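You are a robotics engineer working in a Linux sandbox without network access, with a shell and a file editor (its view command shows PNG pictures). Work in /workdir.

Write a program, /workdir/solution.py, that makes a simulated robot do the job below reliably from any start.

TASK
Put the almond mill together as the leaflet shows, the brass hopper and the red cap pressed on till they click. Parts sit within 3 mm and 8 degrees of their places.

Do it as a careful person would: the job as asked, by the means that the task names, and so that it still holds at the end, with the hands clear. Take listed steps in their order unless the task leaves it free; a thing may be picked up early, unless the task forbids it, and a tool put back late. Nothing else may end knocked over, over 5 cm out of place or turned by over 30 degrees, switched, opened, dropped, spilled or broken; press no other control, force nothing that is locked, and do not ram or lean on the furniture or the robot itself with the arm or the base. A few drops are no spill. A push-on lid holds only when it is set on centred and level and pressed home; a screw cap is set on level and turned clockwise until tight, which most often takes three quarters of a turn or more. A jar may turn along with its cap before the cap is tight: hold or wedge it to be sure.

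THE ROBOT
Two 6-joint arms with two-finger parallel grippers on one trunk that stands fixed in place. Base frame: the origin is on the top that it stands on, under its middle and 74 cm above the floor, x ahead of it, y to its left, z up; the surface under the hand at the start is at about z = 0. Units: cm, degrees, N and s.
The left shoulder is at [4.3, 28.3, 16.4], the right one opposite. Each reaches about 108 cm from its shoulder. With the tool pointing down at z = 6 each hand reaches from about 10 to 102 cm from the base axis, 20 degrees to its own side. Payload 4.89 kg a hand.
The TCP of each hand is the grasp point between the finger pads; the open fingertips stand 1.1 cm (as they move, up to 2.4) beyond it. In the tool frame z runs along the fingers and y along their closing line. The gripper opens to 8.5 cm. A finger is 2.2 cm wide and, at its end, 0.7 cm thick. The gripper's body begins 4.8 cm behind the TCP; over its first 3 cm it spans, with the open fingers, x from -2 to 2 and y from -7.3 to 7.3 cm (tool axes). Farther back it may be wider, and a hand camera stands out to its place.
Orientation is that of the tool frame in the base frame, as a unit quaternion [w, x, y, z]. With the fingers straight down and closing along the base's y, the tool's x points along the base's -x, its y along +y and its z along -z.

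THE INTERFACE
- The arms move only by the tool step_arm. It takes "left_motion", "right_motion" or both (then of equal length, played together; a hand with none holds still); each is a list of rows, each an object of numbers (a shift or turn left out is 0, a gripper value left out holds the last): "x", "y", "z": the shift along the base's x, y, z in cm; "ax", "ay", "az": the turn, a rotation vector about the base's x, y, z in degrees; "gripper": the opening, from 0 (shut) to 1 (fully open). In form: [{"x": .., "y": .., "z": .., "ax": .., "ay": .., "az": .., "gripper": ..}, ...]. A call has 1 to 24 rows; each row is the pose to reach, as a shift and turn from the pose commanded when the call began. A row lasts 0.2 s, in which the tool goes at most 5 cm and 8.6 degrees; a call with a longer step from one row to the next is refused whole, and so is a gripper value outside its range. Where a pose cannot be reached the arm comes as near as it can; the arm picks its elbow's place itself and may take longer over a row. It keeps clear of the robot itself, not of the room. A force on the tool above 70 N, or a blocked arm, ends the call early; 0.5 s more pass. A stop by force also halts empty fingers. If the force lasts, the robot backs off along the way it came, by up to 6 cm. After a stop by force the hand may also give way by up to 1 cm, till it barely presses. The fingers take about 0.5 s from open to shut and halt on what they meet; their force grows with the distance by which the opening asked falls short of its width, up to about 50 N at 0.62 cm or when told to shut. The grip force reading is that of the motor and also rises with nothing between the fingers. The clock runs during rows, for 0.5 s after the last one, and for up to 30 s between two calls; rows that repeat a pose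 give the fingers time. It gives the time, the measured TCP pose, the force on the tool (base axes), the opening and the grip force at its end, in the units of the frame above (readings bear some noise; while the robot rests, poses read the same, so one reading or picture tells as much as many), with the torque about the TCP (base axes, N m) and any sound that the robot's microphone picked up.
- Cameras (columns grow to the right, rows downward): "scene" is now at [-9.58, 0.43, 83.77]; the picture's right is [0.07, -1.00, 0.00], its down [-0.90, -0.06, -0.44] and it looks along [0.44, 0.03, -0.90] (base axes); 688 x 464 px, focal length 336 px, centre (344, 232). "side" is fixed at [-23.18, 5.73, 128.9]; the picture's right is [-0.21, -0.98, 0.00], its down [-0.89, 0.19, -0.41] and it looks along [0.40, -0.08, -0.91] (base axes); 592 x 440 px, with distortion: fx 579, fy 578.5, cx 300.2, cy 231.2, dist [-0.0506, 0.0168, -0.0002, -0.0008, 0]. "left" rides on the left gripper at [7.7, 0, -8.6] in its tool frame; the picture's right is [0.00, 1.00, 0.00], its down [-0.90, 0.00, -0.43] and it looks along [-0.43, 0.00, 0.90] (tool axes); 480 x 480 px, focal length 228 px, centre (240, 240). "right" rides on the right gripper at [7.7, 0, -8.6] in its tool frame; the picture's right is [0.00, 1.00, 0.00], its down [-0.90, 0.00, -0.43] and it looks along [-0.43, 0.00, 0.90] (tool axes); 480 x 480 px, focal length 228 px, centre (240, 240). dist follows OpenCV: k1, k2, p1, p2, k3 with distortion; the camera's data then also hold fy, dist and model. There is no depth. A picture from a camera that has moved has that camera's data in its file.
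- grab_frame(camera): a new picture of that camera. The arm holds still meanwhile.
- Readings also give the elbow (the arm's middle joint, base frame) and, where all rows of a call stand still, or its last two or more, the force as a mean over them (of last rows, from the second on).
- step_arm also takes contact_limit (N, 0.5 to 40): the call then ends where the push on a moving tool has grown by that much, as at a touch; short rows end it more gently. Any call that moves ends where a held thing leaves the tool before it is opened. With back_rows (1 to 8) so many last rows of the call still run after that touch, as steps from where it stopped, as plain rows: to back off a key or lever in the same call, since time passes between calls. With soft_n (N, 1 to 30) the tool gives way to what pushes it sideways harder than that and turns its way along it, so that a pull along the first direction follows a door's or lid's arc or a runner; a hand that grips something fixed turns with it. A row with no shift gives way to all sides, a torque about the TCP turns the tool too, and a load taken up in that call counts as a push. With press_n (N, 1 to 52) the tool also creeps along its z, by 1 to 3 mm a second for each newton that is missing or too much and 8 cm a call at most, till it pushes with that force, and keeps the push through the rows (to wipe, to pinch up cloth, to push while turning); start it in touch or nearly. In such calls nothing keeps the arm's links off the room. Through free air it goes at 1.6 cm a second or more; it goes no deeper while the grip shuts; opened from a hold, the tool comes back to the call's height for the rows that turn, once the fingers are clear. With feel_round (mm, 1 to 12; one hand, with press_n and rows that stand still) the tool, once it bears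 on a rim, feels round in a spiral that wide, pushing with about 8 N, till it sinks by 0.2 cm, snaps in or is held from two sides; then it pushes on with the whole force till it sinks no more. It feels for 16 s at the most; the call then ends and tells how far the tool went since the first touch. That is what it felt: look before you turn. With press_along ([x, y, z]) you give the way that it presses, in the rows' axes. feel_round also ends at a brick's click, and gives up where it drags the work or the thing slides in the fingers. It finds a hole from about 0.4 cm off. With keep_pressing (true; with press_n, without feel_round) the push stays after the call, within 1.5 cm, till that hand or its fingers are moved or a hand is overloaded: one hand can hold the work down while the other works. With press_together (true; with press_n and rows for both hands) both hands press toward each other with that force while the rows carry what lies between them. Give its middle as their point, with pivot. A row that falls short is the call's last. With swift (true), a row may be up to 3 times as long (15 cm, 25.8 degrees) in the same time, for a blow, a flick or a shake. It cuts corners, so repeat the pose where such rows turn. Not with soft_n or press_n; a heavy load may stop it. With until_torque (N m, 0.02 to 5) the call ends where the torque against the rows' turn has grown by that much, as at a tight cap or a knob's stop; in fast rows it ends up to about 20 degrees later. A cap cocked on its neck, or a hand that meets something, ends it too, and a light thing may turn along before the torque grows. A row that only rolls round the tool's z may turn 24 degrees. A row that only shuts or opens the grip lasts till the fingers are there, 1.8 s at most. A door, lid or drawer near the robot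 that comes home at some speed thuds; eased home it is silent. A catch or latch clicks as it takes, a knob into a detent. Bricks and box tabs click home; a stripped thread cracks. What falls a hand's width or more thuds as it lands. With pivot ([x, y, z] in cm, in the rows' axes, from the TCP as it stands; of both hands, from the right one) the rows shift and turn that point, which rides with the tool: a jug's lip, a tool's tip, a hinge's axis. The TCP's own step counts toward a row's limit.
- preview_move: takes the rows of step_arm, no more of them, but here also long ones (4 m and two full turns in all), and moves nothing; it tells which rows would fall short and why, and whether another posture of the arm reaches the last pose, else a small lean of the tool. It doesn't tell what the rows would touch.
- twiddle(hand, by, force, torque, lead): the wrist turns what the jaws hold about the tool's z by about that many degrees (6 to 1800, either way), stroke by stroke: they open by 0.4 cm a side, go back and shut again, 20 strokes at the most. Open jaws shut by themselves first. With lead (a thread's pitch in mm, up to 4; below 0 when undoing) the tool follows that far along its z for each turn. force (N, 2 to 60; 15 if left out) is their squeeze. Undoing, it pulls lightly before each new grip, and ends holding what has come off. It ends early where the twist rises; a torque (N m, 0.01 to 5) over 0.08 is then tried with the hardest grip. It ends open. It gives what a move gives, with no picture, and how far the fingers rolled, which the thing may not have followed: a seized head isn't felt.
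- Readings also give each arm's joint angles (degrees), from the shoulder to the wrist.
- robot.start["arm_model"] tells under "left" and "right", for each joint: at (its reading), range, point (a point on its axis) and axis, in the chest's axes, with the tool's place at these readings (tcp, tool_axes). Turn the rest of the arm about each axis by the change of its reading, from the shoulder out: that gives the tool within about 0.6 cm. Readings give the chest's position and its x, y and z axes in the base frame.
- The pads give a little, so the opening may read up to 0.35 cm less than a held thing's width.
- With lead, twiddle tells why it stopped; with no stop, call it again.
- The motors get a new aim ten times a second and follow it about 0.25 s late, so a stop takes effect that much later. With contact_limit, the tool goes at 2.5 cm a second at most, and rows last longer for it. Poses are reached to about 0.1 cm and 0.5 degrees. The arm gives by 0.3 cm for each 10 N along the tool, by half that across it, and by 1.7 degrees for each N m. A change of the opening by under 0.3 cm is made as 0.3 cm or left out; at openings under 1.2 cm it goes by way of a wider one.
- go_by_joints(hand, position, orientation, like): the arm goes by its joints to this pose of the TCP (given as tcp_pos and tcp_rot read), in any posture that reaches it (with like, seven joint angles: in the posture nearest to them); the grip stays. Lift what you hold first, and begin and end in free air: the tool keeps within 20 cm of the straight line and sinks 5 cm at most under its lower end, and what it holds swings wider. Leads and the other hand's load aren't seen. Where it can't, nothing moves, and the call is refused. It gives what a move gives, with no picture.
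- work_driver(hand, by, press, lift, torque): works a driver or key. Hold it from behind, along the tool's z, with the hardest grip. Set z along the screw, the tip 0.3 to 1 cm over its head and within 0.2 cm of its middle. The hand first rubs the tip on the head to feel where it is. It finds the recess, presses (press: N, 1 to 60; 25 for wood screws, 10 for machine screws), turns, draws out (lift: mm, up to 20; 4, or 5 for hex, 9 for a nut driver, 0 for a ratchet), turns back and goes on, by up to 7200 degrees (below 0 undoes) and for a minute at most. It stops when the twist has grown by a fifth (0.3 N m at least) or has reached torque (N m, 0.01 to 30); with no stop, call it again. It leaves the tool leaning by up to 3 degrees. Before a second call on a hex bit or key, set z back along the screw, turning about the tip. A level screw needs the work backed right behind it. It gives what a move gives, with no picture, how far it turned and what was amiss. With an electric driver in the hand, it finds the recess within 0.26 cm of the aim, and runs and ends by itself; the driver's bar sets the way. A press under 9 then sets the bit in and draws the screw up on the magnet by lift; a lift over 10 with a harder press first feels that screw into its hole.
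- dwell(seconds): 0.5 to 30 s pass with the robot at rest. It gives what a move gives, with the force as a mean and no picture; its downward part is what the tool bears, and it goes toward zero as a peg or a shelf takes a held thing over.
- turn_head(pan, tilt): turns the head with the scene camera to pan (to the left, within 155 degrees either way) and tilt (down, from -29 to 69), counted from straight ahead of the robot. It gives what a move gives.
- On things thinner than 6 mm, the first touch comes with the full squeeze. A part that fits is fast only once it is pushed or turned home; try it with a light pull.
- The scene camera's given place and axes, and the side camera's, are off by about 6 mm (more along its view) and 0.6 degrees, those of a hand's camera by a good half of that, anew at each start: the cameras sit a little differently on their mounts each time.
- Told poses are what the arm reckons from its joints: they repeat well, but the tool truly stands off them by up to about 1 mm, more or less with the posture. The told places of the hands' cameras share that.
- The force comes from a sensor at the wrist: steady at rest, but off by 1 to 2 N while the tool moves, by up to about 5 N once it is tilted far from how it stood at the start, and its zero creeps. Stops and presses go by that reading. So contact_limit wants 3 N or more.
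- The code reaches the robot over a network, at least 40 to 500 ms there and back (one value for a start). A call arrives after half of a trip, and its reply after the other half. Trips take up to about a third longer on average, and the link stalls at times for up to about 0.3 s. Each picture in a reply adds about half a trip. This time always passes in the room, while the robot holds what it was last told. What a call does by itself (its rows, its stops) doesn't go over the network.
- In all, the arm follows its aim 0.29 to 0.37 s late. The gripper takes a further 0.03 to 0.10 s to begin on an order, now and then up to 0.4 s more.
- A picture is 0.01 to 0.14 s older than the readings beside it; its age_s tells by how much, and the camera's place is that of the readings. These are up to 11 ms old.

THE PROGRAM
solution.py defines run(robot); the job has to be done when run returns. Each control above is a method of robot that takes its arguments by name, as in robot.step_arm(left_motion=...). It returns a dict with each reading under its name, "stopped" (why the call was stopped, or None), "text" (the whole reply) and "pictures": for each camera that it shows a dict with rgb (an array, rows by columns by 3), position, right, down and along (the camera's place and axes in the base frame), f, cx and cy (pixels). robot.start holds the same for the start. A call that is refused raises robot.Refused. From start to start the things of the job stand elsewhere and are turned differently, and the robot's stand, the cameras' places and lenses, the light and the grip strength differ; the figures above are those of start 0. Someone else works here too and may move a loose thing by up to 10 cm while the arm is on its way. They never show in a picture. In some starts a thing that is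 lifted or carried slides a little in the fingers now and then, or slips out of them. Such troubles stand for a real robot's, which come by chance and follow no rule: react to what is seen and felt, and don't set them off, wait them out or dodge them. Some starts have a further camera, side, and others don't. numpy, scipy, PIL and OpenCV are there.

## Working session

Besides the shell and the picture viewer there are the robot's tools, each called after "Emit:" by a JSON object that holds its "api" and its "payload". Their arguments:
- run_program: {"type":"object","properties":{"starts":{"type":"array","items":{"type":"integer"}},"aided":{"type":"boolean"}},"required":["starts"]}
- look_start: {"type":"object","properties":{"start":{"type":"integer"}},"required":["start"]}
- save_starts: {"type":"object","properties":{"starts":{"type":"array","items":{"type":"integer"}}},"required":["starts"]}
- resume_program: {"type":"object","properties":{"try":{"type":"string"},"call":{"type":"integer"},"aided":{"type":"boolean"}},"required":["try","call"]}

Start 0 reads:
clock: 0.0
left_tcp_pos: [51.24, 22.84, 28.66]
left_tcp_rot: [0.0, 0.0, 1.0, 0.0]
left_wrist_force: [0.0, 0.0, 0.0]
left_torque: [0.0, 0.0, 0.0]
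left_grip_width: 8.51
left_grip_force: 0.1
left_joint angles: [7.1, -2.0, 0.0, 100.8, 98.8, 90.0, 7.1]
left_elbow: [4.5, 41.5, 58.9]
right_tcp_pos: [54.33, -14.12, 33.29]
right_tcp_rot: [0.001, 0.0, 1.0, 0.0]
right_wrist_force: [0.0, 0.0, 0.0]
right_torque: [0.0, 0.0, 0.0]
right_grip_width: 8.51
right_grip_force: 0.1
right_joint angles: [16.1, 6.7, 0.0, 85.0, 91.7, 90.0, 16.1]
right_elbow: [10.62, -40.01, 58.6]
chest position: [-0.01, 0.0, 16.39]
chest axes: [[1.0, 0.0, 0.0], [0.0, 1.0, 0.0], [0.0, 0.0, 1.0]]
head pan, tilt: [3.8, 64.1]
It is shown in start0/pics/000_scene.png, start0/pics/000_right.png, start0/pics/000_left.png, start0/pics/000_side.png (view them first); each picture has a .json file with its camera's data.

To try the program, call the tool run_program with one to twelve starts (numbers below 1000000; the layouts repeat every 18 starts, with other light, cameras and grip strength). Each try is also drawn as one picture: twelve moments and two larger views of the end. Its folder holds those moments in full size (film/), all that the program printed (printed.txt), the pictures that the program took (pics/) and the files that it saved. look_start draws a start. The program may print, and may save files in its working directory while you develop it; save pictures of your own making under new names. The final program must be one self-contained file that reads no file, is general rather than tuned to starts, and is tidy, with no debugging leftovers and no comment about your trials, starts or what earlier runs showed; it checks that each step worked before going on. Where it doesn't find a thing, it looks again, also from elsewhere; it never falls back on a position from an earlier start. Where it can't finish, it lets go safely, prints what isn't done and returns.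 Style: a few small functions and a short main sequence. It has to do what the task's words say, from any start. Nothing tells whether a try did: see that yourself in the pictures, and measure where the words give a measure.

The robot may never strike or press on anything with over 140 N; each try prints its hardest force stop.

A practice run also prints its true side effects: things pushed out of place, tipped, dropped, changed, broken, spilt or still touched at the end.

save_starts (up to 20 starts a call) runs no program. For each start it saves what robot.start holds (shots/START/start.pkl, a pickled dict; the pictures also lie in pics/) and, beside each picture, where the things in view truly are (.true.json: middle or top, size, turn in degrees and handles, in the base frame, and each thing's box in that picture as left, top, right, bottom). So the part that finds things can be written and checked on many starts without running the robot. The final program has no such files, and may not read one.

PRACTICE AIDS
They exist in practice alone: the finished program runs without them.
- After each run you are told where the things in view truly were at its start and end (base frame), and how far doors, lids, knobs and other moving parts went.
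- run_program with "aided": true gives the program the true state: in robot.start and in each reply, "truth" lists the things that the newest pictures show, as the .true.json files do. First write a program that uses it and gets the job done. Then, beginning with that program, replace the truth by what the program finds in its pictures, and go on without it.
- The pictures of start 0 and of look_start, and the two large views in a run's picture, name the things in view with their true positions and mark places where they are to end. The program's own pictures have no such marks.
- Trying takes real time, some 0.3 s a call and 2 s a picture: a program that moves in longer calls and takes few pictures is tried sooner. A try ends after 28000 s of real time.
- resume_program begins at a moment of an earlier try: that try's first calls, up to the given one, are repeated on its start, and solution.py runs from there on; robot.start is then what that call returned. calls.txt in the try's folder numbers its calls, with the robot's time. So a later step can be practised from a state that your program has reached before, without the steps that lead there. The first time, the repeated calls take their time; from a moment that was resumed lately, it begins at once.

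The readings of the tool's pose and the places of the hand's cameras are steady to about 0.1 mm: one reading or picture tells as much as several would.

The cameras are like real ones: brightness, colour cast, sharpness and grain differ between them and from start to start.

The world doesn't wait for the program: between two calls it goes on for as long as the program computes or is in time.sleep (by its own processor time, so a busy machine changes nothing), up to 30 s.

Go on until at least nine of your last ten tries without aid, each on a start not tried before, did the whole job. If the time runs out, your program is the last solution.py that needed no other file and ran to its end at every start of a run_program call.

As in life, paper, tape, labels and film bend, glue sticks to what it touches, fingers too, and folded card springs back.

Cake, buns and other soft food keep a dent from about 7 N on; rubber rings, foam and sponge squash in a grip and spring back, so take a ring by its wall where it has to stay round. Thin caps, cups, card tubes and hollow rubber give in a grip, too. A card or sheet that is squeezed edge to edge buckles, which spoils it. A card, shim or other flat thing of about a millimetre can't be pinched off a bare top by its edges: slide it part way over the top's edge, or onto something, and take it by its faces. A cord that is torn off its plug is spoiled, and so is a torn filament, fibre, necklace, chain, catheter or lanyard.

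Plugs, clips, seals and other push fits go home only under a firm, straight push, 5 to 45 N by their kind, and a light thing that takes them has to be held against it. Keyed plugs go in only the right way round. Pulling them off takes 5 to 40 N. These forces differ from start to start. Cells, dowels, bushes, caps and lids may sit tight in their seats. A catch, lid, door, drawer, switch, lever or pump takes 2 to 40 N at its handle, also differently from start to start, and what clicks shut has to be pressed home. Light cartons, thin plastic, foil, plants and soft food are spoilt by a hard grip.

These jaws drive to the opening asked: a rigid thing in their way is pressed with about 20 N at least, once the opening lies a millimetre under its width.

```bash
cd /workdir; ls -laR . | head -50; cat start0/pics/*.json; nproc; free -g
```

```text
.:
total 16
drwxr-xr-x  4 agent agent 4096 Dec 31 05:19 .
drwxr-xr-x 22 root  root  4096 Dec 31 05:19 ..
drwxr-xr-x  2 agent agent 4096 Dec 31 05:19 pics
drwxr-xr-x  3 agent agent 4096 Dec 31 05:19 start0

./pics:
total 8
drwxr-xr-x 2 agent agent 4096 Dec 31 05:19 .
drwxr-xr-x 4 agent agent 4096 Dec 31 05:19 ..

./start0:
total 12
drwxr-xr-x 3 agent agent 4096 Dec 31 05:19 .
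drwxr-xr-x 4 agent agent 4096 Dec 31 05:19 ..
drwxr-xr-x 2 agent agent 4096 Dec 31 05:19 pics

./start0/pics:
total 1408
drwxr-xr-x 2 agent agent   4096 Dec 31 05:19 .
drwxr-xr-x 3 agent agent   4096 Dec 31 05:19 ..
-rw-r--r-- 1 agent agent    190 Jan  1  1970 000_left.json
-rw-r--r-- 1 agent agent 296053 Jan  1  1970 000_left.png
-rw-r--r-- 1 agent agent    192 Jan  1  1970 000_right.json
-rw-r--r-- 1 agent agent 329188 Jan  1  1970 000_right.png
-rw-r--r-- 1 agent agent    194 Jan  1  1970 000_scene.json
-rw-r--r-- 1 agent agent 446198 Jan  1  1970 000_scene.png
-rw-r--r-- 1 agent agent    276 Jan  1  1970 000_side.json
-rw-r--r-- 1 agent agent 338545 Jan  1  1970 000_side.png
{"position": [43.64, 22.94, 37.33], "right": [-0.0006, 1.0, 0.0014], "down": [0.9027, -0.0, 0.4304], "along": [0.4304, 0.0016, -0.9027], "f": 228.4, "cx": 240.0, "cy": 240.0, "age_s": 0.024}{"position": [46.56, -14.15, 41.74], "right": [-0.0004, 1.0, 0.0016], "down": [0.902, -0.0003, 0.4317], "along": [0.4317, 0.0016, -0.902], "f": 228.4, "cx": 240.0, "cy": 240.0, "age_s": 0.034}{"position": [-9.58, 0.43, 83.77], "right": [0.0666, -0.9978, 0.0], "down": [-0.8979, -0.0599, -0.4361], "along": [0.4352, 0.0291, -0.8999], "f": 336.1, "cx": 344.0, "cy": 232.0, "age_s": 0.027}{"position": [-23.18, 5.73, 128.9], "right": [-0.2054, -0.9787, 0.0], "down": [-0.8946, 0.1877, -0.4054], "along": [0.3968, -0.0833, -0.9141], "f": 579.0, "cx": 300.2, "cy": 231.2, "fy": 578.5, "dist": [-0.0506, 0.0168, -0.0002, -0.0008, 0], "model": "radial", "age_s": 0.029}2
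               total        used        free      shared  buff/cache   available
Mem:               3           0           3           0           0           3
Swap:              0           0           0
```

View /workdir/start0/pics/000_scene.png

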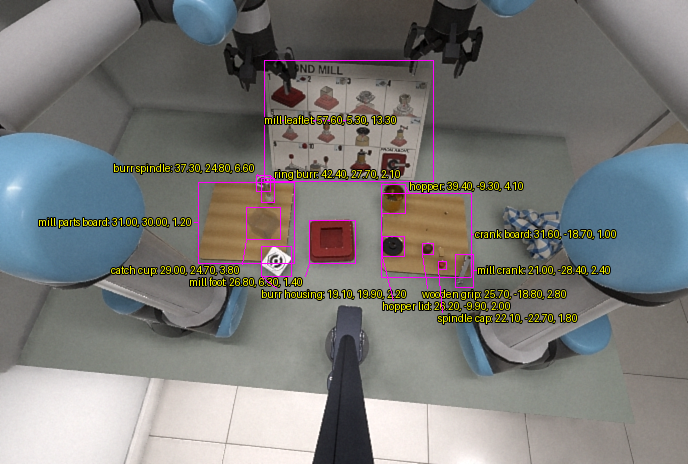

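View /workdir/start0/pics/000_right.png

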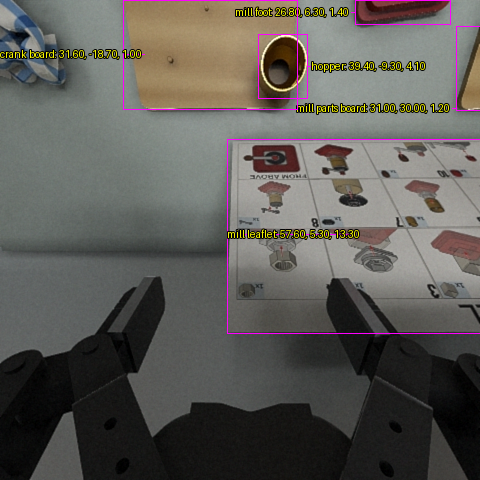

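View /workdir/start0/pics/000_left.png

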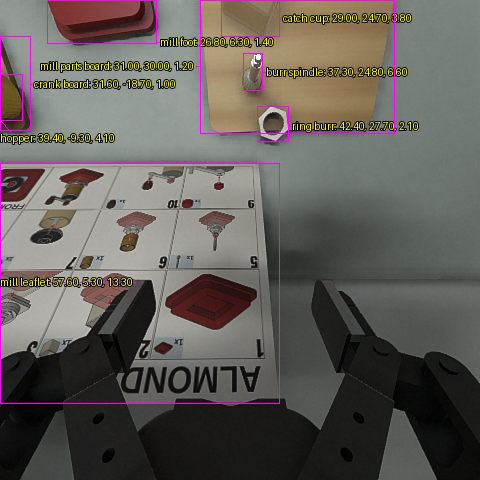

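View /workdir/start0/pics/000_side.png

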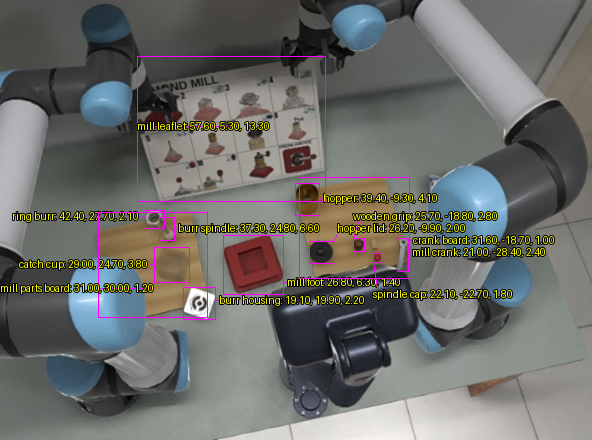

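Emit:
{"api": "save_starts", "payload": {"starts": [0,1,2,3,4,5,6,7,8,9,10,11,12,13,14,15,16,17]}}

```text
shots/0: start.pkl, pics/000_scene.true.json, pics/000_right.true.json, pics/000_left.true.json, pics/000_side.true.json
shots/1: start.pkl, pics/000_scene.true.json, pics/000_right.true.json, pics/000_left.true.json, pics/000_side.true.json
shots/2: start.pkl, pics/000_scene.true.json, pics/000_right.true.json, pics/000_left.true.json, pics/000_side.true.json
shots/3: start.pkl, pics/000_scene.true.json, pics/000_right.true.json, pics/000_left.true.json, pics/000_side.true.json
shots/4: start.pkl, pics/000_scene.true.json, pics/000_right.true.json, pics/000_left.true.json, pics/000_side.true.json
shots/5: start.pkl, pics/000_scene.true.json, pics/000_right.true.json, pics/000_left.true.json, pics/000_side.true.json
shots/6: start.pkl, pics/000_scene.true.json, pics/000_right.true.json, pics/000_left.true.json, pics/000_side.true.json
shots/7: start.pkl, pics/000_scene.true.json, pics/000_right.true.json, pics/000_left.true.json, pics/000_side.true.json
shots/8: start.pkl, pics/000_scene.true.json, pics/000_right.true.json, pics/000_left.true.json, pics/000_side.true.json
shots/9: start.pkl, pics/000_scene.true.json, pics/000_right.true.json, pics/000_left.true.json, pics/000_side.true.json
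shots/10: start.pkl, pics/000_scene.true.json, pics/000_right.true.json, pics/000_left.true.json, pics/000_side.true.json
shots/11: start.pkl, pics/000_scene.true.json, pics/000_right.true.json, pics/000_left.true.json, pics/000_side.true.json
shots/12: start.pkl, pics/000_scene.true.json, pics/000_right.true.json, pics/000_left.true.json, pics/000_side.true.json
shots/13: start.pkl, pics/000_scene.true.json, pics/000_right.true.json, pics/000_left.true.json, pics/000_side.true.json
shots/14: start.pkl, pics/000_scene.true.json, pics/000_right.true.json, pics/000_left.true.json, pics/000_side.true.json
shots/15: start.pkl, pics/000_scene.true.json, pics/000_right.true.json, pics/000_left.true.json, pics/000_side.true.json
shots/16: start.pkl, pics/000_scene.true.json, pics/000_right.true.json, pics/000_left.true.json, pics/000_side.true.json
shots/17: start.pkl, pics/000_scene.true.json, pics/000_right.true.json, pics/000_left.true.json, pics/000_side.true.json
```

```bash
cd /workdir; ls shots/0 shots/0/pics; cat shots/0/pics/000_scene.true.json; echo; python3 -c "
import pickle
d=pickle.load(open('shots/0/start.pkl','rb'))
for k,v in d.items():
    if k=='pictures':
        for c,p in v.items(): print(c,{a:(b if a!='rgb' else b.shape) for a,b in p.items()})
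    else: print(k,repr(v))
"; python3 -c "import cv2,scipy,numpy,sys;print(cv2.__version__,scipy.__version__,numpy.__version__,sys.version)"; pip list 2>/dev/null
```

```text
shots/0:
pics
start.pkl

shots/0/pics:
000_left.json
000_left.png
000_left.true.json
000_right.json
000_right.png
000_right.true.json
000_scene.json
000_scene.png
000_scene.true.json
000_side.json
000_side.png
000_side.true.json
{"time_s": 0.0, "things": [{"name": "mill foot", "centre": [26.8, 6.3, 1.4], "size": [12.0, 12.0, 2.7], "yaw": -173.0, "tilt": 0, "foot_top_z": [0.0, 2.7], "box": [309, 220, 355, 263]}, {"name": "catch cup", "centre": [29.0, 24.7, 3.8], "size": [5.8, 5.8, 5.5], "yaw": 66.0, "tilt": 0, "foot_top_z": [1.0, 6.5], "box": [246, 207, 280, 239]}, {"name": "burr housing", "centre": [19.1, 19.9, 2.2], "size": [5.8, 5.8, 2.5], "yaw": -30.0, "tilt": 17, "foot_top_z": [-0.2, 4.5], "box": [261, 246, 291, 276]}, {"name": "ring burr", "centre": [42.4, 27.7, 2.1], "size": [3.7, 4.3, 2.2], "yaw": 43.0, "tilt": 0, "foot_top_z": [1.0, 3.2], "box": [256, 175, 270, 191]}, {"name": "burr spindle", "centre": [37.3, 24.8, 6.6], "size": [2.4, 2.4, 10.8], "yaw": -87.0, "tilt": 0, "foot_top_z": [1.2, 12.0], "box": [261, 178, 274, 202]}, {"name": "hopper lid", "centre": [26.2, -9.9, 2.0], "size": [5.7, 5.7, 2.0], "yaw": -169.0, "tilt": 0, "foot_top_z": [1.0, 3.0], "box": [382, 236, 404, 256]}, {"name": "mill crank", "centre": [21.0, -28.4, 2.4], "size": [9.1, 2.0, 3.6], "yaw": 159.0, "tilt": 10, "foot_top_z": [-0.2, 5.0], "box": [455, 254, 473, 287]}, {"name": "wooden grip", "centre": [25.7, -18.8, 2.8], "size": [2.6, 2.6, 3.6], "yaw": 175.0, "tilt": 0, "foot_top_z": [1.0, 4.6], "box": [422, 243, 433, 254]}, {"name": "hopper", "centre": [39.4, -9.3, 4.1], "size": [5.7, 5.7, 6.2], "yaw": 144.0, "tilt":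 0, "foot_top_z": [1.0, 7.2], "box": [381, 184, 405, 213]}, {"name": "spindle cap", "centre": [22.1, -22.7, 1.8], "size": [1.8, 1.8, 1.5], "yaw": -98.0, "tilt": 0, "foot_top_z": [1.0, 2.5], "box": [438, 261, 446, 269]}, {"name": "mill leaflet", "centre": [57.6, 5.3, 13.3], "size": [42.0, 19.3, 26.5], "yaw": -89.0, "tilt": 0, "foot_top_z": [0.0, 26.5], "box": [264, 60, 433, 181]}, {"name": "mill parts board", "centre": [31.0, 30.0, 1.2], "size": [23.0, 24.0, 2.4], "yaw": -87.0, "tilt": 0, "foot_top_z": [0.0, 2.4], "box": [198, 182, 294, 263]}, {"name": "crank board", "centre": [31.6, -18.7, 1.0], "size": [23.0, 24.0, 1.9], "yaw": -89.0, "tilt": 0, "foot_top_z": [0.0, 1.9], "box": [381, 193, 471, 277]}]}
stopped None
text 'clock: 0.0\nleft_tcp_pos: [51.24, 22.84, 28.66]\nleft_tcp_rot: [0.0, 0.0, 1.0, 0.0]\nleft_wrist_force: [0.0, 0.0, 0.0]\nleft_torque: [0.0, 0.0, 0.0]\nleft_grip_width: 8.51\nleft_grip_force: 0.1\nleft_joint angles: [7.1, -2.0, 0.0, 100.8, 98.8, 90.0, 7.1]\nleft_elbow: [4.5, 41.5, 58.9]\nright_tcp_pos: [54.33, -14.12, 33.29]\nright_tcp_rot: [0.001, 0.0, 1.0, 0.0]\nright_wrist_force: [0.0, 0.0, 0.0]\nright_torque: [0.0, 0.0, 0.0]\nright_grip_width: 8.51\nright_grip_force: 0.1\nright_joint angles: [16.1, 6.7, 0.0, 85.0, 91.7, 90.0, 16.1]\nright_elbow: [10.62, -40.01, 58.6]\nchest position: [-0.01, 0.0, 16.39]\nchest axes: [[1.0, 0.0, 0.0], [0.0, 1.0, 0.0], [0.0, 0.0, 1.0]]\nhead pan, tilt: [3.8, 64.1]'
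clock 0.0
left_tcp_pos [51.24, 22.84, 28.66]
left_tcp_rot [0.0, 0.0, 1.0, 0.0]
left_wrist_force [0.0, 0.0, 0.0]
left_torque [0.0, 0.0, 0.0]
left_grip_width 8.51
left_grip_force 0.1
left_joint angles [7.1, -2.0, 0.0, 100.8, 98.8, 90.0, 7.1]
left_elbow [4.5, 41.5, 58.9]
right_tcp_pos [54.33, -14.12, 33.29]
right_tcp_rot [0.001, 0.0, 1.0, 0.0]
right_wrist_force [0.0, 0.0, 0.0]
right_torque [0.0, 0.0, 0.0]
right_grip_width 8.51
right_grip_force 0.1
right_joint angles [16.1, 6.7, 0.0, 85.0, 91.7, 90.0, 16.1]
right_elbow [10.62, -40.01, 58.6]
chest position [-0.01, 0.0, 16.39]
chest axes [[1.0, 0.0, 0.0], [0.0, 1.0, 0.0], [0.0, 0.0, 1.0]]
head pan, tilt [3.8, 64.1]
scene {'position': array([-9.58,  0.43, 83.77]), 'right': array([ 0.0666, -0.9978,  0.    ]), 'down': array([-0.8979, -0.0599, -0.4361]), 'along': array([ 0.4352,  0.0291, -0.8999]), 'f': 336.1, 'cx': 344.0, 'cy': 232.0, 'age_s': 0.027, 'rgb': (464, 688, 3)}
right {'position': array([ 46.56, -14.15,  41.74]), 'right': array([-4.0e-04,  1.0e+00,  1.6e-03]), 'down': array([ 9.020e-01, -3.000e-04,  4.317e-01]), 'along': array([ 0.4317,  0.0016, -0.902 ]), 'f': 228.4, 'cx': 240.0, 'cy': 240.0, 'age_s': 0.034, 'rgb': (480, 480, 3)}
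left {'position': array([43.64, 22.94, 37.33]), 'right': array([-6.0e-04,  1.0e+00,  1.4e-03]), 'down': array([ 0.9027, -0.    ,  0.4304]), 'along': array([ 0.4304,  0.0016, -0.9027]), 'f': 228.4, 'cx': 240.0, 'cy': 240.0, 'age_s': 0.024, 'rgb': (480, 480, 3)}
side {'position': array([-23.18,   5.73, 128.9 ]), 'right': array([-0.2054, -0.9787,  0.    ]), 'down': array([-0.8946,  0.1877, -0.4054]), 'along': array([ 0.3968, -0.0833, -0.9141]), 'f': 579.0, 'cx': 300.2, 'cy': 231.2, 'fy': 578.5, 'dist': array([-0.0506,  0.0168, -0.0002, -0.0008,  0.    ]), 'model': 'radial', 'age_s': 0.029, 'rgb': (440, 592, 3)}
arm_model {'left': {'at': [7.11, -1.97, 0.0, 100.81, 98.84, 90.0, 7.11], 'range': [[-170.0, 170.0], [-95.0, 112.0], [0.0, 0.0], [2.0, 164.0], [-66.0, 273.0], [-170.0, 170.0], [-175.0, 175.0]], 'point': [[6.0, 42.0, 0.0], [4.29, 28.31, 0.0], [4.29, 28.31, 0.0], [4.46, 41.49, 42.48], [42.9, 36.69, 36.46], [41.33, 24.09, 36.46], [51.25, 22.86, 26.46]], 'axis': [[0.0, 0.0, -1.0], [0.1237, 0.9923, 0.0], [0.0, 0.0, 0.0], [0.1237, 0.9923, 0.0], [-0.1237, -0.9923, 0.0], [0.9923, -0.1237, 0.0001], [-0.0001, 0.0, 1.0]], 'slides': [False, False, False, False, False, False, False], 'tcp': [51.25, 22.86, 12.25], 'tool_axes': [[-1.0, -0.0001, -0.0001], [-0.0001, 1.0, 0.0], [0.0001, 0.0, -1.0]]}, 'right': {'at': [16.1, 6.68, 0.0, 84.97, 91.74, 90.02, 16.11], 'range': [[-170.0, 170.0], [-95.0, 112.0], [0.0, 0.0], [2.0, 164.0], [-66.0, 273.0], [-170.0, 170.0], [-175.0, 175.0]], 'point': [[6.0, -42.0, 0.0], [2.17, -28.74, 0.0], [2.17, -28.74, 0.0], [10.56, -39.96, 42.21], [48.2, -29.09, 41.08], [44.68, -16.89, 41.08], [54.31, -14.11, 31.1]], 'axis': [[0.0, 0.0, 1.0], [-0.2774, 0.9608, 0.0], [0.0, 0.0, 0.0], [-0.2774, 0.9608, 0.0], [0.2774, -0.9608, 0.0], [-0.9608, -0.2774, -0.0015], [0.0015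, 0.0001, -1.0]], 'slides': [False, False, False, False, False, False, False], 'tcp': [54.33, -14.11, 16.89], 'tool_axes': [[-1.0, 0.0002, -0.0015], [0.0002, 1.0, 0.0001], [0.0015, 0.0001, -1.0]]}}
4.12.0 1.16.1 2.3.5 3.13.15 (main, Aug  5 2026, 12:25:43) [GCC 15.3.0]
```

```bash
cd /workdir; cat > tab.py <<'E'
import json,glob,pickle
for s in range(18):
    d=pickle.load(open(f'shots/{s}/start.pkl','rb'))
    print('==',s,d['left_tcp_pos'],d['right_tcp_pos'],d['chest position'],d['head pan, tilt'],list(d['pictures']),d['pictures']['scene']['position'],d['pictures']['scene']['f'],d['pictures']['left']['f'],d['pictures']['right']['f'])
    T={}
    for f in glob.glob(f'shots/{s}/pics/*.true.json'):
        for t in json.load(open(f))['things']: T[t['name']]=t
    for n,t in sorted(T.items()): print('  ',n.ljust(18),t['centre'],t['size'],t['yaw'],t['tilt'],t['foot_top_z'],{k:v for k,v in t.items() if k not in('name','centre','size','yaw','tilt','foot_top_z','box')} or '')
E
python3 tab.py
python3 -c "
from PIL import Image
for k in range(3):
    im=Image.new('RGB',(688*2,464*3))
    for i in range(6):
        im.paste(Image.open(f'shots/{k*6+i}/pics/000_scene.png'),((i%2)*688,(i//2)*464))
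    im.save(f'pics/m{k}.png')
"
```

```text
== 0 [51.24, 22.84, 28.66] [54.33, -14.12, 33.29] [-0.01, 0.0, 16.39] [3.8, 64.1] ['scene', 'right', 'left', 'side'] [-9.58  0.43 83.77] 336.1 228.4 228.4
   burr housing       [19.1, 19.9, 2.2] [5.8, 5.8, 2.5] -30.0 17 [-0.2, 4.5] 
   burr spindle       [37.3, 24.8, 6.6] [2.4, 2.4, 10.8] -87.0 0 [1.2, 12.0] 
   catch cup          [29.0, 24.7, 3.8] [5.8, 5.8, 5.5] 66.0 0 [1.0, 6.5] 
   crank board        [31.6, -18.7, 1.0] [23.0, 24.0, 1.9] -89.0 0 [0.0, 1.9] 
   hopper             [39.4, -9.3, 4.1] [5.7, 5.7, 6.2] 144.0 0 [1.0, 7.2] 
   hopper lid         [26.2, -9.9, 2.0] [5.7, 5.7, 2.0] -169.0 0 [1.0, 3.0] 
   mill crank         [21.0, -28.4, 2.4] [9.1, 2.0, 3.6] 159.0 10 [-0.2, 5.0] 
   mill foot          [26.8, 6.3, 1.4] [12.0, 12.0, 2.7] -173.0 0 [0.0, 2.7] 
   mill leaflet       [57.6, 5.3, 13.3] [42.0, 19.3, 26.5] -89.0 0 [0.0, 26.5] 
   mill parts board   [31.0, 30.0, 1.2] [23.0, 24.0, 2.4] -87.0 0 [0.0, 2.4] 
   ring burr          [42.4, 27.7, 2.1] [3.7, 4.3, 2.2] 43.0 0 [1.0, 3.2] 
   spindle cap        [22.1, -22.7, 1.8] [1.8, 1.8, 1.5] -98.0 0 [1.0, 2.5] 
   wooden grip        [25.7, -18.8, 2.8] [2.6, 2.6, 3.6] 175.0 0 [1.0, 4.6] 
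== 1 [60.08, 28.84, 32.29] [51.91, -21.4, 31.17] [0.0, -0.03, 16.41] [12.5, 54.2] ['scene', 'right', 'left', 'side'] [-8.54  1.65 85.  ] 301.9 228.4 228.4
   burr housing       [36.2, 15.8, 2.3] [5.8, 5.8, 2.5] 88.0 0 [1.0, 3.5] 
   burr spindle       [43.3, 19.5, 6.6] [2.4, 2.4, 10.8] -85.0 0 [1.2, 12.0] 
   catch cup          [39.5, 32.3, 3.8] [5.8, 5.8, 5.5] -174.0 0 [1.0, 6.5] 
   crank board        [37.3, -21.8, 1.0] [23.0, 24.0, 1.9] -94.0 0 [0.0, 1.9] 
   hopper             [44.7, -20.5, 4.1] [5.7, 5.7, 6.2] 29.0 0 [1.0, 7.2] 
   hopper lid         [24.5, -22.4, 1.8] [5.7, 5.7, 2.0] -172.0 21 [-0.4, 3.9] 
   mill crank         [34.5, -11.4, 2.1] [9.1, 2.0, 3.6] -138.0 0 [0.3, 3.9] 
   mill foot          [40.5, 2.3, 1.4] [12.0, 12.0, 2.7] -101.0 0 [0.0, 2.7] 
   mill leaflet       [62.5, 6.1, 13.3] [42.0, 19.3, 26.5] -92.0 0 [0.0, 26.5] 
   mill parts board   [36.9, 24.5, 1.2] [23.0, 24.0, 2.4] -85.0 0 [0.0, 2.4] Traceback (most recent call last):
  File "/workdir/tab.py", line 8, in <module>
    for n,t in sorted(T.items()): print('  ',n.ljust(18),t['centre'],t['size'],t['yaw'],t['tilt'],t['foot_top_z'],{k:v for k,v in t.items() if k not in('name','centre','size','yaw','tilt','foot_top_z','box')} or '')
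                                                                     ~^^^^^^^^
KeyError: 'size'
```

View /workdir/pics/m0.png

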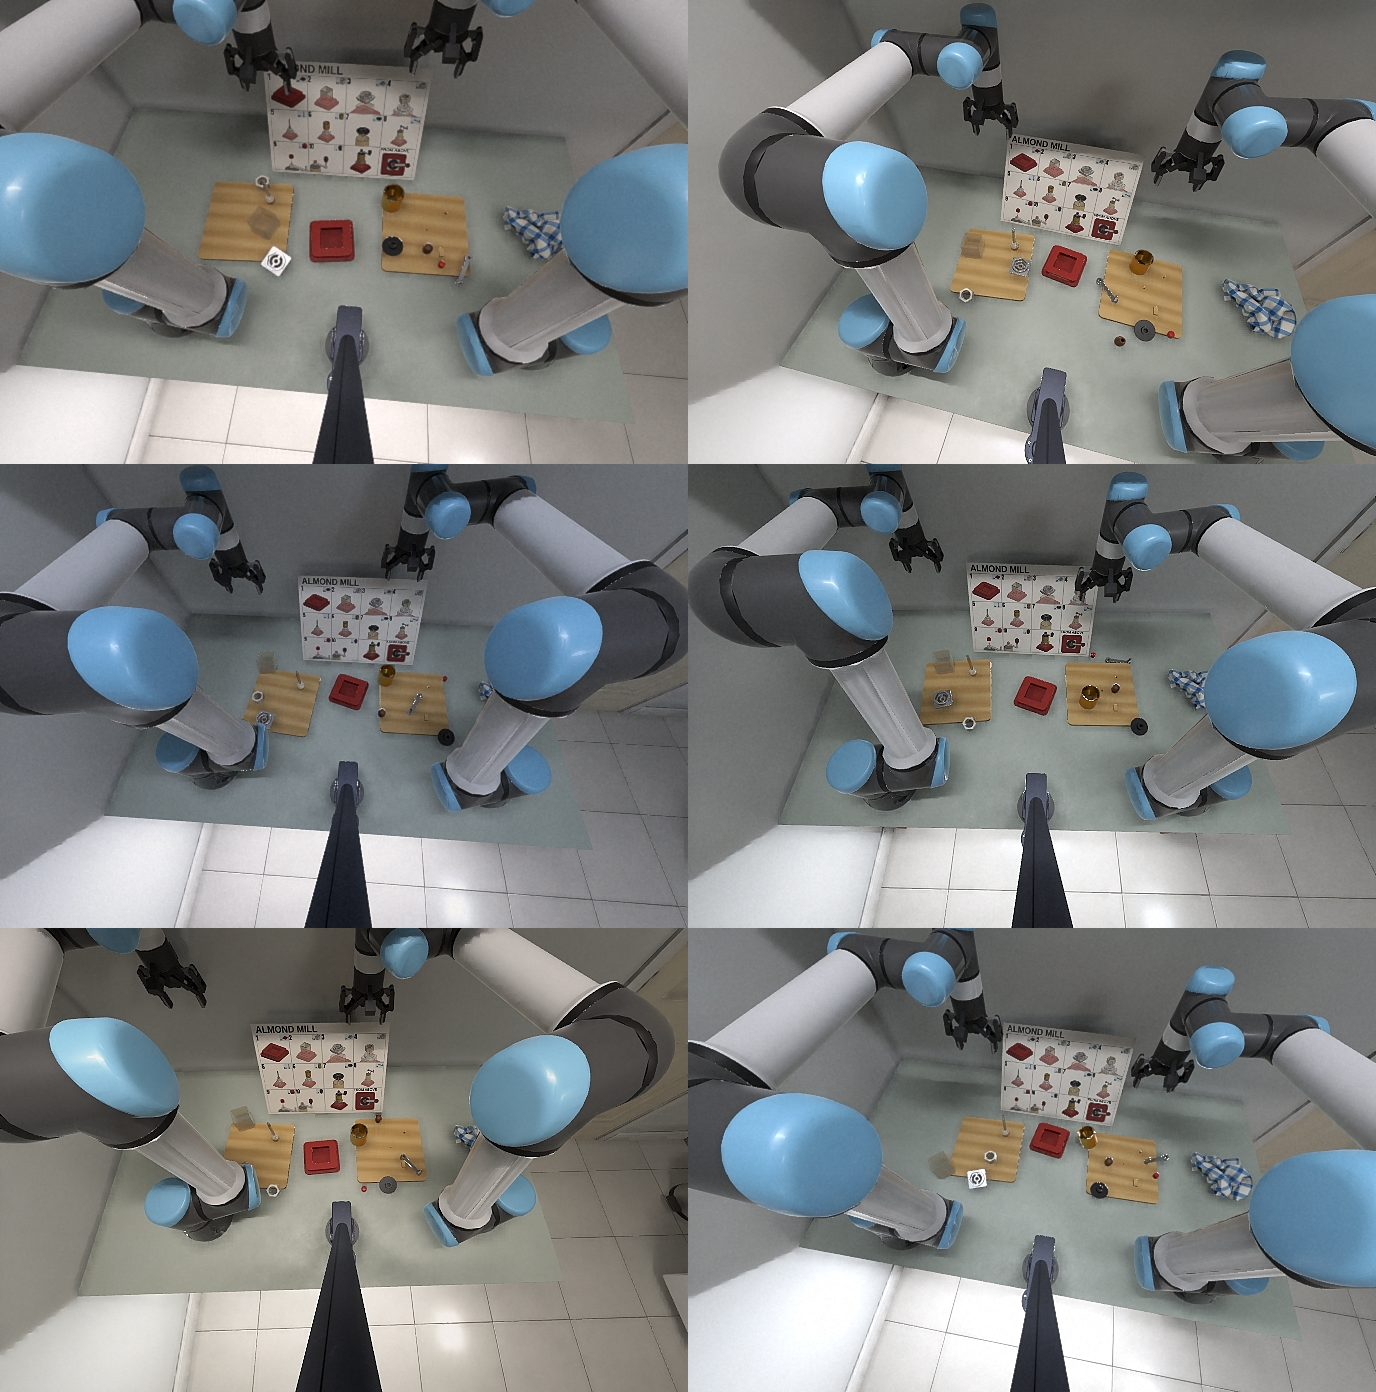

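```bash
cd /workdir; cat > tab.py <<'E'
import json,glob,pickle
A={}
for s in range(18):
    d=pickle.load(open(f'shots/{s}/start.pkl','rb'))
    print('==',s,d['left_tcp_pos'],d['right_tcp_pos'],d['head pan, tilt'],len(d['pictures']),d['pictures']['scene']['f'],d['pictures']['left']['f'],d['pictures']['right']['f'],d['arm_model']['left']['point'][0])
    T={}
    for f in glob.glob(f'shots/{s}/pics/*.true.json'):
        for t in json.load(open(f))['things']: T[t['name']]=t
    for n,t in T.items(): A.setdefault(n,{})[s]=t
for n in A:
    print(n, {tuple(t.get('size',[])) for t in A[n].values()})
    if 'size' not in list(A[n].values())[0]: print(list(A[n].items())[:3]); continue
    print(' | '.join(f"{s}:{t['centre']} {t.get('yaw'):.0f} t{t.get('tilt')}".replace(', ',',') for s,t in A[n].items()))
E
python3 tab.py
```

```text
== 0 [51.24, 22.84, 28.66] [54.33, -14.12, 33.29] [3.8, 64.1] 4 336.1 228.4 228.4 [6.0, 42.0, 0.0]
== 1 [60.08, 28.84, 32.29] [51.91, -21.4, 31.17] [12.5, 54.2] 4 301.9 228.4 228.4 [6.0, 42.0, 0.0]
== 2 [54.08, 34.6, 27.4] [59.98, -13.77, 29.51] [3.7, 62.8] 4 260.8 228.4 228.4 [6.0, 42.0, 0.0]
== 3 [67.62, 36.56, 24.83] [53.41, -17.27, 26.68] [1.3, 61.9] 4 284.7 228.4 228.4 [6.0, 42.0, 0.0]
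== 4 [59.08, 41.78, 33.16] [55.52, -8.19, 29.43] [-1.7, 67.2] 4 265.1 228.4 228.4 [6.0, 42.0, 0.0]
== 5 [49.78, 25.96, 31.73] [50.82, -23.75, 24.76] [9.5, 62.0] 4 272.4 228.4 228.4 [6.0, 42.0, 0.0]
== 6 [52.85, 18.8, 31.25] [48.74, -27.81, 28.83] [8.5, 65.8] 4 319.2 228.4 228.4 [6.0, 42.0, 0.0]
== 7 [57.83, 13.37, 26.07] [49.55, -26.39, 34.08] [-0.9, 64.1] 4 308.7 228.4 228.4 [6.0, 42.0, 0.0]
== 8 [52.65, 19.43, 26.96] [63.23, -31.35, 33.24] [-4.5, 58.7] 4 305.8 228.4 228.4 [6.0, 42.0, 0.0]
== 9 [48.17, 28.89, 26.52] [57.76, -17.54, 32.97] [8.3, 63.6] 4 302.2 228.4 228.4 [6.0, 42.0, 0.0]
== 10 [52.45, 19.91, 30.37] [53.24, -29.87, 26.93] [-6.0, 60.7] 4 282.8 228.4 228.4 [6.0, 42.0, 0.0]
== 11 [59.18, 40.18, 31.03] [53.65, -16.53, 26.02] [14.9, 64.0] 4 321.9 228.4 228.4 [6.0, 42.0, 0.0]
== 12 [64.19, 27.53, 30.24] [51.63, -22.18, 27.3] [3.0, 62.8] 4 336.1 228.4 228.4 [6.0, 42.0, 0.0]
== 13 [50.4, 24.72, 32.81] [55.87, -21.06, 31.59] [-6.3, 64.2] 4 328.0 228.4 228.4 [6.0, 42.0, 0.0]
== 14 [50.82, 23.87, 34.64] [58.34, -25.91, 28.06] [-6.2, 64.6] 4 307.5 228.4 228.4 [6.0, 42.0, 0.0]
== 15 [55.59, 7.55, 33.27] [49.16, -36.38, 30.15] [-0.9, 64.6] 4 305.4 228.4 228.4 [6.0, 42.0, 0.0]
== 16 [57.47, 24.04, 25.78] [55.58, -22.93, 25.65] [-2.7, 62.8] 4 281.4 228.4 228.4 [6.0, 42.0, 0.0]
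== 17 [60.57, 35.47, 34.37] [56.83, -20.62, 26.64] [3.0, 64.3] 4 328.9 228.4 228.4 [6.0, 42.0, 0.0]
mill foot {(12.0, 12.0, 2.7)}
0:[26.8,6.3,1.4] -173 t0 | 1:[40.5,2.3,1.4] -101 t0 | 2:[34.7,1.2,1.4] 73 t0 | 3:[35.6,0.5,1.4] -20 t0 | 4:[25.4,6.5,1.4] -176 t0 | 5:[43.2,3.1,1.4] 169 t0 | 6:[23.8,0.8,1.4] -132 t0 | 7:[30.1,-3.5,1.4] -100 t0 | 8:[36.3,-1.6,1.4] -86 t0 | 9:[31.3,0.6,1.4] -94 t0 | 10:[41.5,0.2,1.4] -178 t0 | 11:[32.5,4.4,1.4] 101 t0 | 12:[39.5,-5.1,1.4] 13 t0 | 13:[32.8,4.9,1.4] -93 t0 | 14:[28.8,-0.1,1.4] 18 t0 | 15:[37.0,-11.1,1.4] -93 t0 | 16:[37.9,5.7,1.4] 2 t0 | 17:[41.8,1.6,1.4] -87 t0
catch cup {(5.8, 5.8, 5.5)}
0:[29.0,24.7,3.8] 66 t0 | 1:[39.5,32.3,3.8] -174 t0 | 2:[43.7,32.2,3.5] 6 t17 | 3:[46.6,32.7,3.8] 12 t0 | 4:[39.4,34.0,3.8] -160 t0 | 5:[25.9,36.5,3.5] -146 t13 | 6:[39.6,27.8,3.5] -89 t18 | 7:[22.1,20.8,3.8] -23 t0 | 8:[42.7,31.3,3.5] 27 t14 | 9:[35.3,32.6,3.8] -60 t0 | 10:[42.7,31.4,3.8] -152 t0 | 11:[21.9,40.7,3.6] -30 t15 | 12:[26.7,30.3,3.8] -75 t0 | 13:[32.5,17.1,3.8] -81 t0 | 14:[18.5,12.8,3.4] 112 t17 | 15:[32.6,20.6,3.8] -110 t0 | 16:[41.7,38.1,3.8] 123 t0 | 17:[38.2,29.1,3.8] -141 t0
burr housing {(5.8, 5.8, 2.5)}
0:[19.1,19.9,2.2] -30 t17 | 1:[36.2,15.8,2.3] 88 t0 | 2:[21.6,29.1,2.3] 170 t0 | 3:[32.9,31.1,2.3] -164 t0 | 4:[19.9,32.3,2.3] -53 t0 | 5:[23.7,24.4,2.1] -161 t16 | 6:[26.0,28.3,2.3] 90 t0 | 7:[21.8,30.6,2.1] -47 t15 | 8:[27.2,27.2,2.3] -75 t0 | 9:[24.4,35.2,2.3] -122 t0 | 10:[26.6,23.6,2.3] -165 t0 | 11:[23.3,30.6,2.3] -157 t0 | 12:[26.0,20.1,2.3] -22 t0 | 13:[18.7,20.4,2.0] -35 t13 | 14:[31.0,22.6,2.3] 135 t0 | 15:[27.9,11.2,2.3] 70 t0 | 16:[26.0,18.3,2.3] -154 t0 | 17:[27.0,33.1,2.3] -4 t0
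ring burr {(3.7, 4.3, 2.2)}
0:[42.4,27.7,2.1] 43 t0 | 1:[23.5,28.9,1.8] 99 t22 | 2:[29.7,32.9,2.1] 40 t0 | 3:[24.6,21.2,1.8] -116 t23 | 4:[13.7,21.7,1.8] 113 t25 | 5:[32.1,21.9,2.1] 42 t0 | 6:[22.7,36.2,1.8] 53 t22 | 7:[30.1,15.9,2.1] 74 t0 | 8:[40.0,19.6,2.1] -165 t0 | 9:[30.8,16.9,2.1] 2 t0 | 10:[35.0,12.9,2.1] -54 t0 | 11:[30.0,16.1,1.7] -23 t21 | 12:[34.7,8.0,1.8] 92 t22 | 13:[42.8,16.8,1.8] 48 t27 | 14:[40.3,33.7,2.1] 96 t0 | 15:[27.2,2.2,1.7] 7 t18 | 16:[38.6,16.0,1.8] -142 t22 | 17:[24.9,24.6,2.1] -96 t0
burr spindle {(2.4, 2.4, 10.8)}
0:[37.3,24.8,6.6] -87 t0 | 1:[43.3,19.5,6.6] -85 t0 | 2:[35.2,18.5,6.6] -96 t0 | 3:[43.6,22.3,6.6] -85 t0 | 4:[32.7,22.5,6.6] -95 t0 | 5:[42.7,18.9,6.6] -88 t0 | 6:[31.9,17.8,6.6] -93 t0 | 7:[38.0,13.0,6.6] -90 t0 | 8:[43.0,13.0,6.6] -90 t0 | 9:[39.1,22.1,6.6] -88 t0 | 10:[41.5,19.2,6.6] -79 t0 | 11:[38.9,24.0,6.6] -86 t0 | 12:[42.7,17.1,6.6] -76 t0 | 13:[38.0,23.0,6.6] -90 t0 | 14:[38.0,18.0,6.6] -90 t0 | 15:[36.5,10.1,6.6] -87 t0 | 16:[38.0,23.0,6.6] -90 t0 | 17:[39.5,18.8,6.6] -96 t0
hopper lid {(5.7, 5.7, 2.0)}
0:[26.2,-9.9,2.0] -169 t0 | 1:[24.5,-22.4,1.8] -172 t21 | 2:[19.2,-31.6,1.6] 39 t16 | 3:[24.5,-32.4,1.6] 44 t15 | 4:[14.5,-15.3,1.6] -95 t17 | 5:[26.5,-15.0,2.0] -151 t0 | 6:[15.1,-16.7,1.8] -31 t22 | 7:[37.0,-35.8,2.0] 16 t0 | 8:[33.6,-15.6,2.0] -23 t0 | 9:[27.9,-13.6,2.0] -138 t0 | 10:[37.0,-28.2,2.0] -173 t0 | 11:[21.8,-20.4,2.0] 59 t0 | 12:[24.2,-29.9,1.7] -100 t20 | 13:[28.6,-17.1,2.0] 176 t0 | 14:[36.6,-33.9,2.0] -57 t0 | 15:[21.8,-23.5,2.0] -153 t0 | 16:[22.5,-10.8,2.0] 123 t0 | 17:[35.4,-25.2,2.0] -66 t0
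mill crank {(9.1, 2.0, 3.6)}
0:[21.0,-28.4,2.4] 159 t10 | 1:[34.5,-11.4,2.1] -138 t0 | 2:[30.5,-22.0,2.5] 149 t6 | 3:[49.9,-29.0,1.5] -95 t6 | 4:[21.2,-23.6,2.6] -140 t7 | 5:[41.3,-33.7,2.1] 114 t0 | 6:[25.9,-28.0,2.5] -55 t6 | 7:[26.0,-30.1,2.8] -90 t0 | 8:[31.6,-33.9,2.5] 167 t6 | 9:[23.9,-26.2,2.5] 30 t6 | 10:[48.7,-27.7,2.1] 167 t0 | 11:[40.7,-12.9,2.5] -147 t6 | 12:[24.9,-16.2,2.1] -79 t7 | 13:[26.8,-27.8,2.2] -75 t14 | 14:[18.9,-27.0,2.2] 110 t18 | 15:[23.5,-35.0,2.5] 59 t6 | 16:[19.9,-24.1,2.2] -134 t16 | 17:[26.5,-34.0,2.1] 82 t0
wooden grip {(2.6, 2.6, 3.6)}
0:[25.7,-18.8,2.8] 175 t0 | 1:[20.0,-16.0,1.8] -64 t169 | 2:[25.9,-10.3,2.8] 66 t0 | 3:[37.3,-26.0,2.8] -160 t0 | 4:[38.7,-13.8,2.8] 11 t0 | 5:[36.7,-17.3,2.8] -1 t0 | 6:[32.4,-32.1,2.8] 18 t0 | 7:[40.9,-29.1,2.8] -169 t0 | 8:[43.4,-21.8,2.8] -173 t0 | 9:[23.6,-33.2,2.8] 127 t0 | 10:[35.7,-14.9,2.8] -92 t0 | 11:[42.3,-20.6,2.8] -44 t0 | 12:[31.3,-36.6,2.8] -66 t0 | 13:[17.4,-15.6,1.2] -136 t84 | 14:[36.5,-26.5,2.8] 82 t0 | 15:[47.9,-41.4,1.2] -93 t84 | 16:[30.2,-26.6,2.8] -4 t0 | 17:[16.2,-23.5,1.2] -54 t84
hopper {(5.7, 5.7, 6.2)}
0:[39.4,-9.3,4.1] 144 t0 | 1:[44.7,-20.5,4.1] 29 t0 | 2:[40.1,-11.8,4.1] -180 t0 | 3:[33.2,-16.8,4.1] 10 t0 | 4:[31.6,-6.4,4.1] 35 t0 | 5:[44.4,-9.7,3.9] 72 t20 | 6:[35.3,-23.8,4.1] -4 t0 | 7:[26.8,-19.0,4.1] -83 t0 | 8:[50.6,-33.0,3.8] -52 t16 | 9:[42.2,-12.0,3.7] 8 t16 | 10:[44.7,-19.0,4.1] 31 t0 | 11:[32.7,-25.7,4.1] -80 t0 | 12:[44.7,-31.1,4.1] -61 t0 | 13:[39.2,-7.3,4.1] -179 t0 | 14:[42.2,-15.2,4.1] 76 t0 | 15:[40.3,-23.0,4.1] 151 t0 | 16:[42.0,-12.5,4.1] -94 t0 | 17:[45.5,-10.1,3.8] 54 t18
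spindle cap {(1.8, 1.8, 1.5)}
0:[22.1,-22.7,1.8] -98 t0 | 1:[24.9,-29.4,1.8] -72 t0 | 2:[42.2,-33.9,0.8] -39 t0 | 3:[52.3,-20.2,0.8] 161 t180 | 4:[13.6,-7.5,0.8] -83 t0 | 5:[34.8,-33.1,1.8] -84 t0 | 6:[36.5,-7.8,0.8] -87 t180 | 7:[27.3,-37.2,1.8] 59 t0 | 8:[30.8,-28.7,1.8] -170 t0 | 9:[23.3,-20.2,1.8] 82 t0 | 10:[37.6,-10.5,1.8] 15 t0 | 11:[15.9,-12.0,0.8] -166 t180 | 12:[35.4,-20.5,1.8] 168 t0 | 13:[32.1,-3.8,0.9] 180 t88 | 14:[44.3,-31.0,0.8] 76 t0 | 15:[33.3,-38.3,1.8] 22 t0 | 16:[31.1,-20.2,1.8] -24 t0 | 17:[41.9,-33.6,1.8] 145 t0
mill leaflet {(42.0, 19.3, 26.5)}
0:[57.6,5.3,13.3] -89 t0 | 1:[62.5,6.1,13.3] -92 t0 | 2:[57.2,-1.3,13.3] -90 t0 | 3:[62.4,2.1,13.3] -92 t0 | 4:[52.6,5.0,13.3] -90 t0 | 5:[62.8,2.2,13.3] -91 t0 | 6:[52.9,2.1,13.3] -90 t0 | 7:[55.5,-8.6,13.3] -90 t0 | 8:[62.1,-1.8,13.3] -90 t0 | 9:[57.1,-1.2,13.3] -91 t0 | 10:[61.8,1.0,13.3] -89 t0 | 11:[57.6,2.5,13.3] -92 t0 | 12:[61.4,-5.9,13.3] -90 t0 | 13:[57.0,6.0,13.3] -90 t0 | 14:[57.5,0.5,13.3] -91 t0 | 15:[57.1,-12.6,13.3] -93 t0 | 16:[56.9,7.0,13.3] -89 t0 | 17:[63.0,0.4,13.3] -91 t0
mill parts board {(23.0, 24.0, 2.4)}
0:[31.0,30.0,1.2] -87 t0 | 1:[36.9,24.5,1.2] -85 t0 | 2:[29.7,24.6,1.2] -96 t0 | 3:[37.1,27.2,1.2] -85 t0 | 5:[36.5,24.2,1.2] -88 t0 | 6:[26.2,23.6,1.2] -93 t0 | 7:[32.0,18.5,1.2] -90 t0 | 8:[37.0,18.5,1.2] -90 t0 | 9:[32.9,27.3,1.2] -88 t0 | 10:[34.5,23.4,1.2] -79 t0 | 11:[32.5,29.0,1.2] -86 t0 | 12:[35.6,21.0,1.2] -76 t0 | 13:[32.0,28.5,1.2] -90 t0 | 14:[32.0,23.5,1.2] -90 t0 | 15:[30.2,15.2,1.2] -87 t0 | 16:[32.0,28.5,1.2] -90 t0 | 17:[34.1,24.8,1.2] -96 t0
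crank board {(23.0, 24.0, 1.9)}
0:[31.6,-18.7,1.0] -89 t0 | 1:[37.3,-21.8,1.0] -94 t0 | 2:[32.0,-21.5,1.0] -90 t0 | 3:[37.0,-21.5,1.0] -90 t0 | 4:[27.8,-16.9,1.0] -90 t0 | 5:[37.2,-22.4,1.0] -90 t0 | 6:[27.6,-22.0,1.0] -91 t0 | 7:[32.0,-26.5,1.0] -90 t0 | 8:[37.0,-26.5,1.0] -90 t0 | 9:[31.2,-23.5,1.0] -90 t0 | 10:[37.0,-21.5,1.0] -90 t0 | 11:[32.2,-18.0,1.0] -82 t0 | 12:[37.0,-26.5,1.0] -90 t0 | 13:[32.0,-16.5,1.0] -90 t0 | 14:[31.4,-22.5,1.0] -91 t0 | 15:[31.7,-31.7,1.0] -89 t0 | 16:[31.9,-16.7,1.0] -89 t0 | 17:[37.1,-23.2,1.0] -83 t0
napkin {()}
[(1, {'name': 'napkin', 'centre': [38.6, -53.8, 3.2], 'corners': [[31.4, -60.5, 2.2], [41.8, -64.0, 1.4], [45.5, -46.0, 1.5], [32.6, -49.6, 2.8]], 'top_z': 8.8, 'own_corners': [[39.8, -46.5, 0.0], [44.9, -54.2, 0.4], [37.7, -61.8, 0.1], [34.3, -54.5, 3.5]], 'lies_open': 0.19}), (5, {'name': 'napkin', 'centre': [38.6, -53.8, 3.2], 'corners': [[31.4, -60.5, 2.2], [41.8, -64.0, 1.4], [45.5, -46.0, 1.5], [32.6, -49.6, 2.8]], 'top_z': 8.8, 'own_corners': [[39.8, -46.5, 0.0], [44.9, -54.2, 0.4], [37.7, -61.8, 0.1], [34.3, -54.5, 3.5]], 'lies_open': 0.19}), (6, {'name': 'napkin', 'centre': [28.6, -53.8, 3.2], 'corners': [[21.4, -60.5, 2.2], [31.8, -64.0, 1.4], [35.5, -46.0, 1.5], [22.6, -49.6, 2.8]], 'top_z': 8.8, 'own_corners': [[29.8, -46.5, 0.0], [34.9, -54.2, 0.4], [27.7, -61.8, 0.1], [24.3, -54.5, 3.5]], 'lies_open': 0.19})]
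```

```bash
cd /workdir; mkdir -p dev; cat > dev/lib0.py <<'E'
import numpy as np, pickle
from scipy.spatial.transform import Rotation as Rot
DOWN=np.array([[-1.,0,0],[0,1,0],[0,0,-1]])
def rz(a): return Rot.from_euler('z',a,degrees=True).as_matrix()
def ry(a): return Rot.from_euler('y',a,degrees=True).as_matrix()
def rx(a): return Rot.from_euler('x',a,degrees=True).as_matrix()
class Arm:
    def __init__(s,robot,side):
        s.robot=robot; s.side=side; s.read(robot.start)
    def read(s,r):
        s.r=r
        s.p=np.array(r[s.side+'_tcp_pos'],float); q=r[s.side+'_tcp_rot']
        s.R=Rot.from_quat([q[1],q[2],q[3],q[0]]).as_matrix()
        s.w=r[s.side+'_grip_width']; s.F=np.array(r[s.side+'_wrist_force'])
        return r
    def step(s,rows,**k):
        return s.read(s.robot.step_arm(**{s.side+'_motion':rows},**k))
    def move(s,p=None,R=None,g=None,v=4.,w=8.,hold=0,**k):
        p=s.p if p is None else np.array(p,float); R=s.R if R is None else R
        while True:
            d=p-s.p; rv=Rot.from_matrix(R@s.R.T).as_rotvec(degrees=True)
            n=max(1,int(np.ceil(max(np.linalg.norm(d)/v,np.linalg.norm(rv)/w))))
            rows=[]
            for i in range(1,min(n,24-hold)+1):
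                row=dict(zip(('x','y','z','ax','ay','az'),map(float,np.r_[d,rv]*i/n)))
                if g is not None: row['gripper']=g/8.5
                rows.append(row)
            rows+=[rows[-1]]*hold
            r=s.step(rows,**k)
            if r['stopped']: print('STOP',r['stopped'])
            if n<=24-hold or r['stopped']: return r
    def grip(s,g): return s.step([{'gripper':g/8.5}])
    def shot(s):
        r=s.robot.grab_frame(camera=s.side); return r
E
cat dev/lib0.py > solution.py; cat >> solution.py <<'E'
def run(robot):
    L=Arm(robot,'left'); Rr=Arm(robot,'right')
    print(robot.start['truth'])
    T={t['name']:t for t in robot.start['truth']} if isinstance(robot.start['truth'],list) else {t['name']:t for t in robot.start['truth']['things']}
    r=Rr.move([35,-35,30],DOWN)
    print(r['text']); print(list(r), list(r['pictures']))
    n=np.array([-0.866,0,0.5]); up=np.array([0.5,0,0.866]); c=np.array([55.5,5.3,13.3])
    R=ry(-45)@DOWN
    L.move([40,22,32])
    for u in (8,0,-8):
        for y in (15,5,-5,-15):
            cam=c+up*(u+3)+np.array([0,y,0])+n*17
            L.move(cam-R@np.array([7.7,0,-8.6]),R); r=L.shot()
    print(r['text']); print(list(r), list(r['pictures']))
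    L.move([30,20,25],DOWN)
    for A,names in ((L,['mill foot','catch cup','burr housing','ring burr','burr spindle']),(Rr,['hopper','hopper lid','mill crank','wooden grip','spindle cap'])):
        for nme in names:
            t=T[nme]; p=np.array(t['centre']); z=max(t['foot_top_z'][1]+3,9 if A is L else 7)
            if nme in('ring burr','catch cup'): z=11
            A.move([A.p[0],A.p[1],17]); A.move([p[0]+1,p[1],17],DOWN); A.move([p[0]+1,p[1],z]); A.shot()
        A.move([A.p[0],A.p[1],25]); A.move([30,35 if A is L else -35,25])
E
```

```text
(no output)
```

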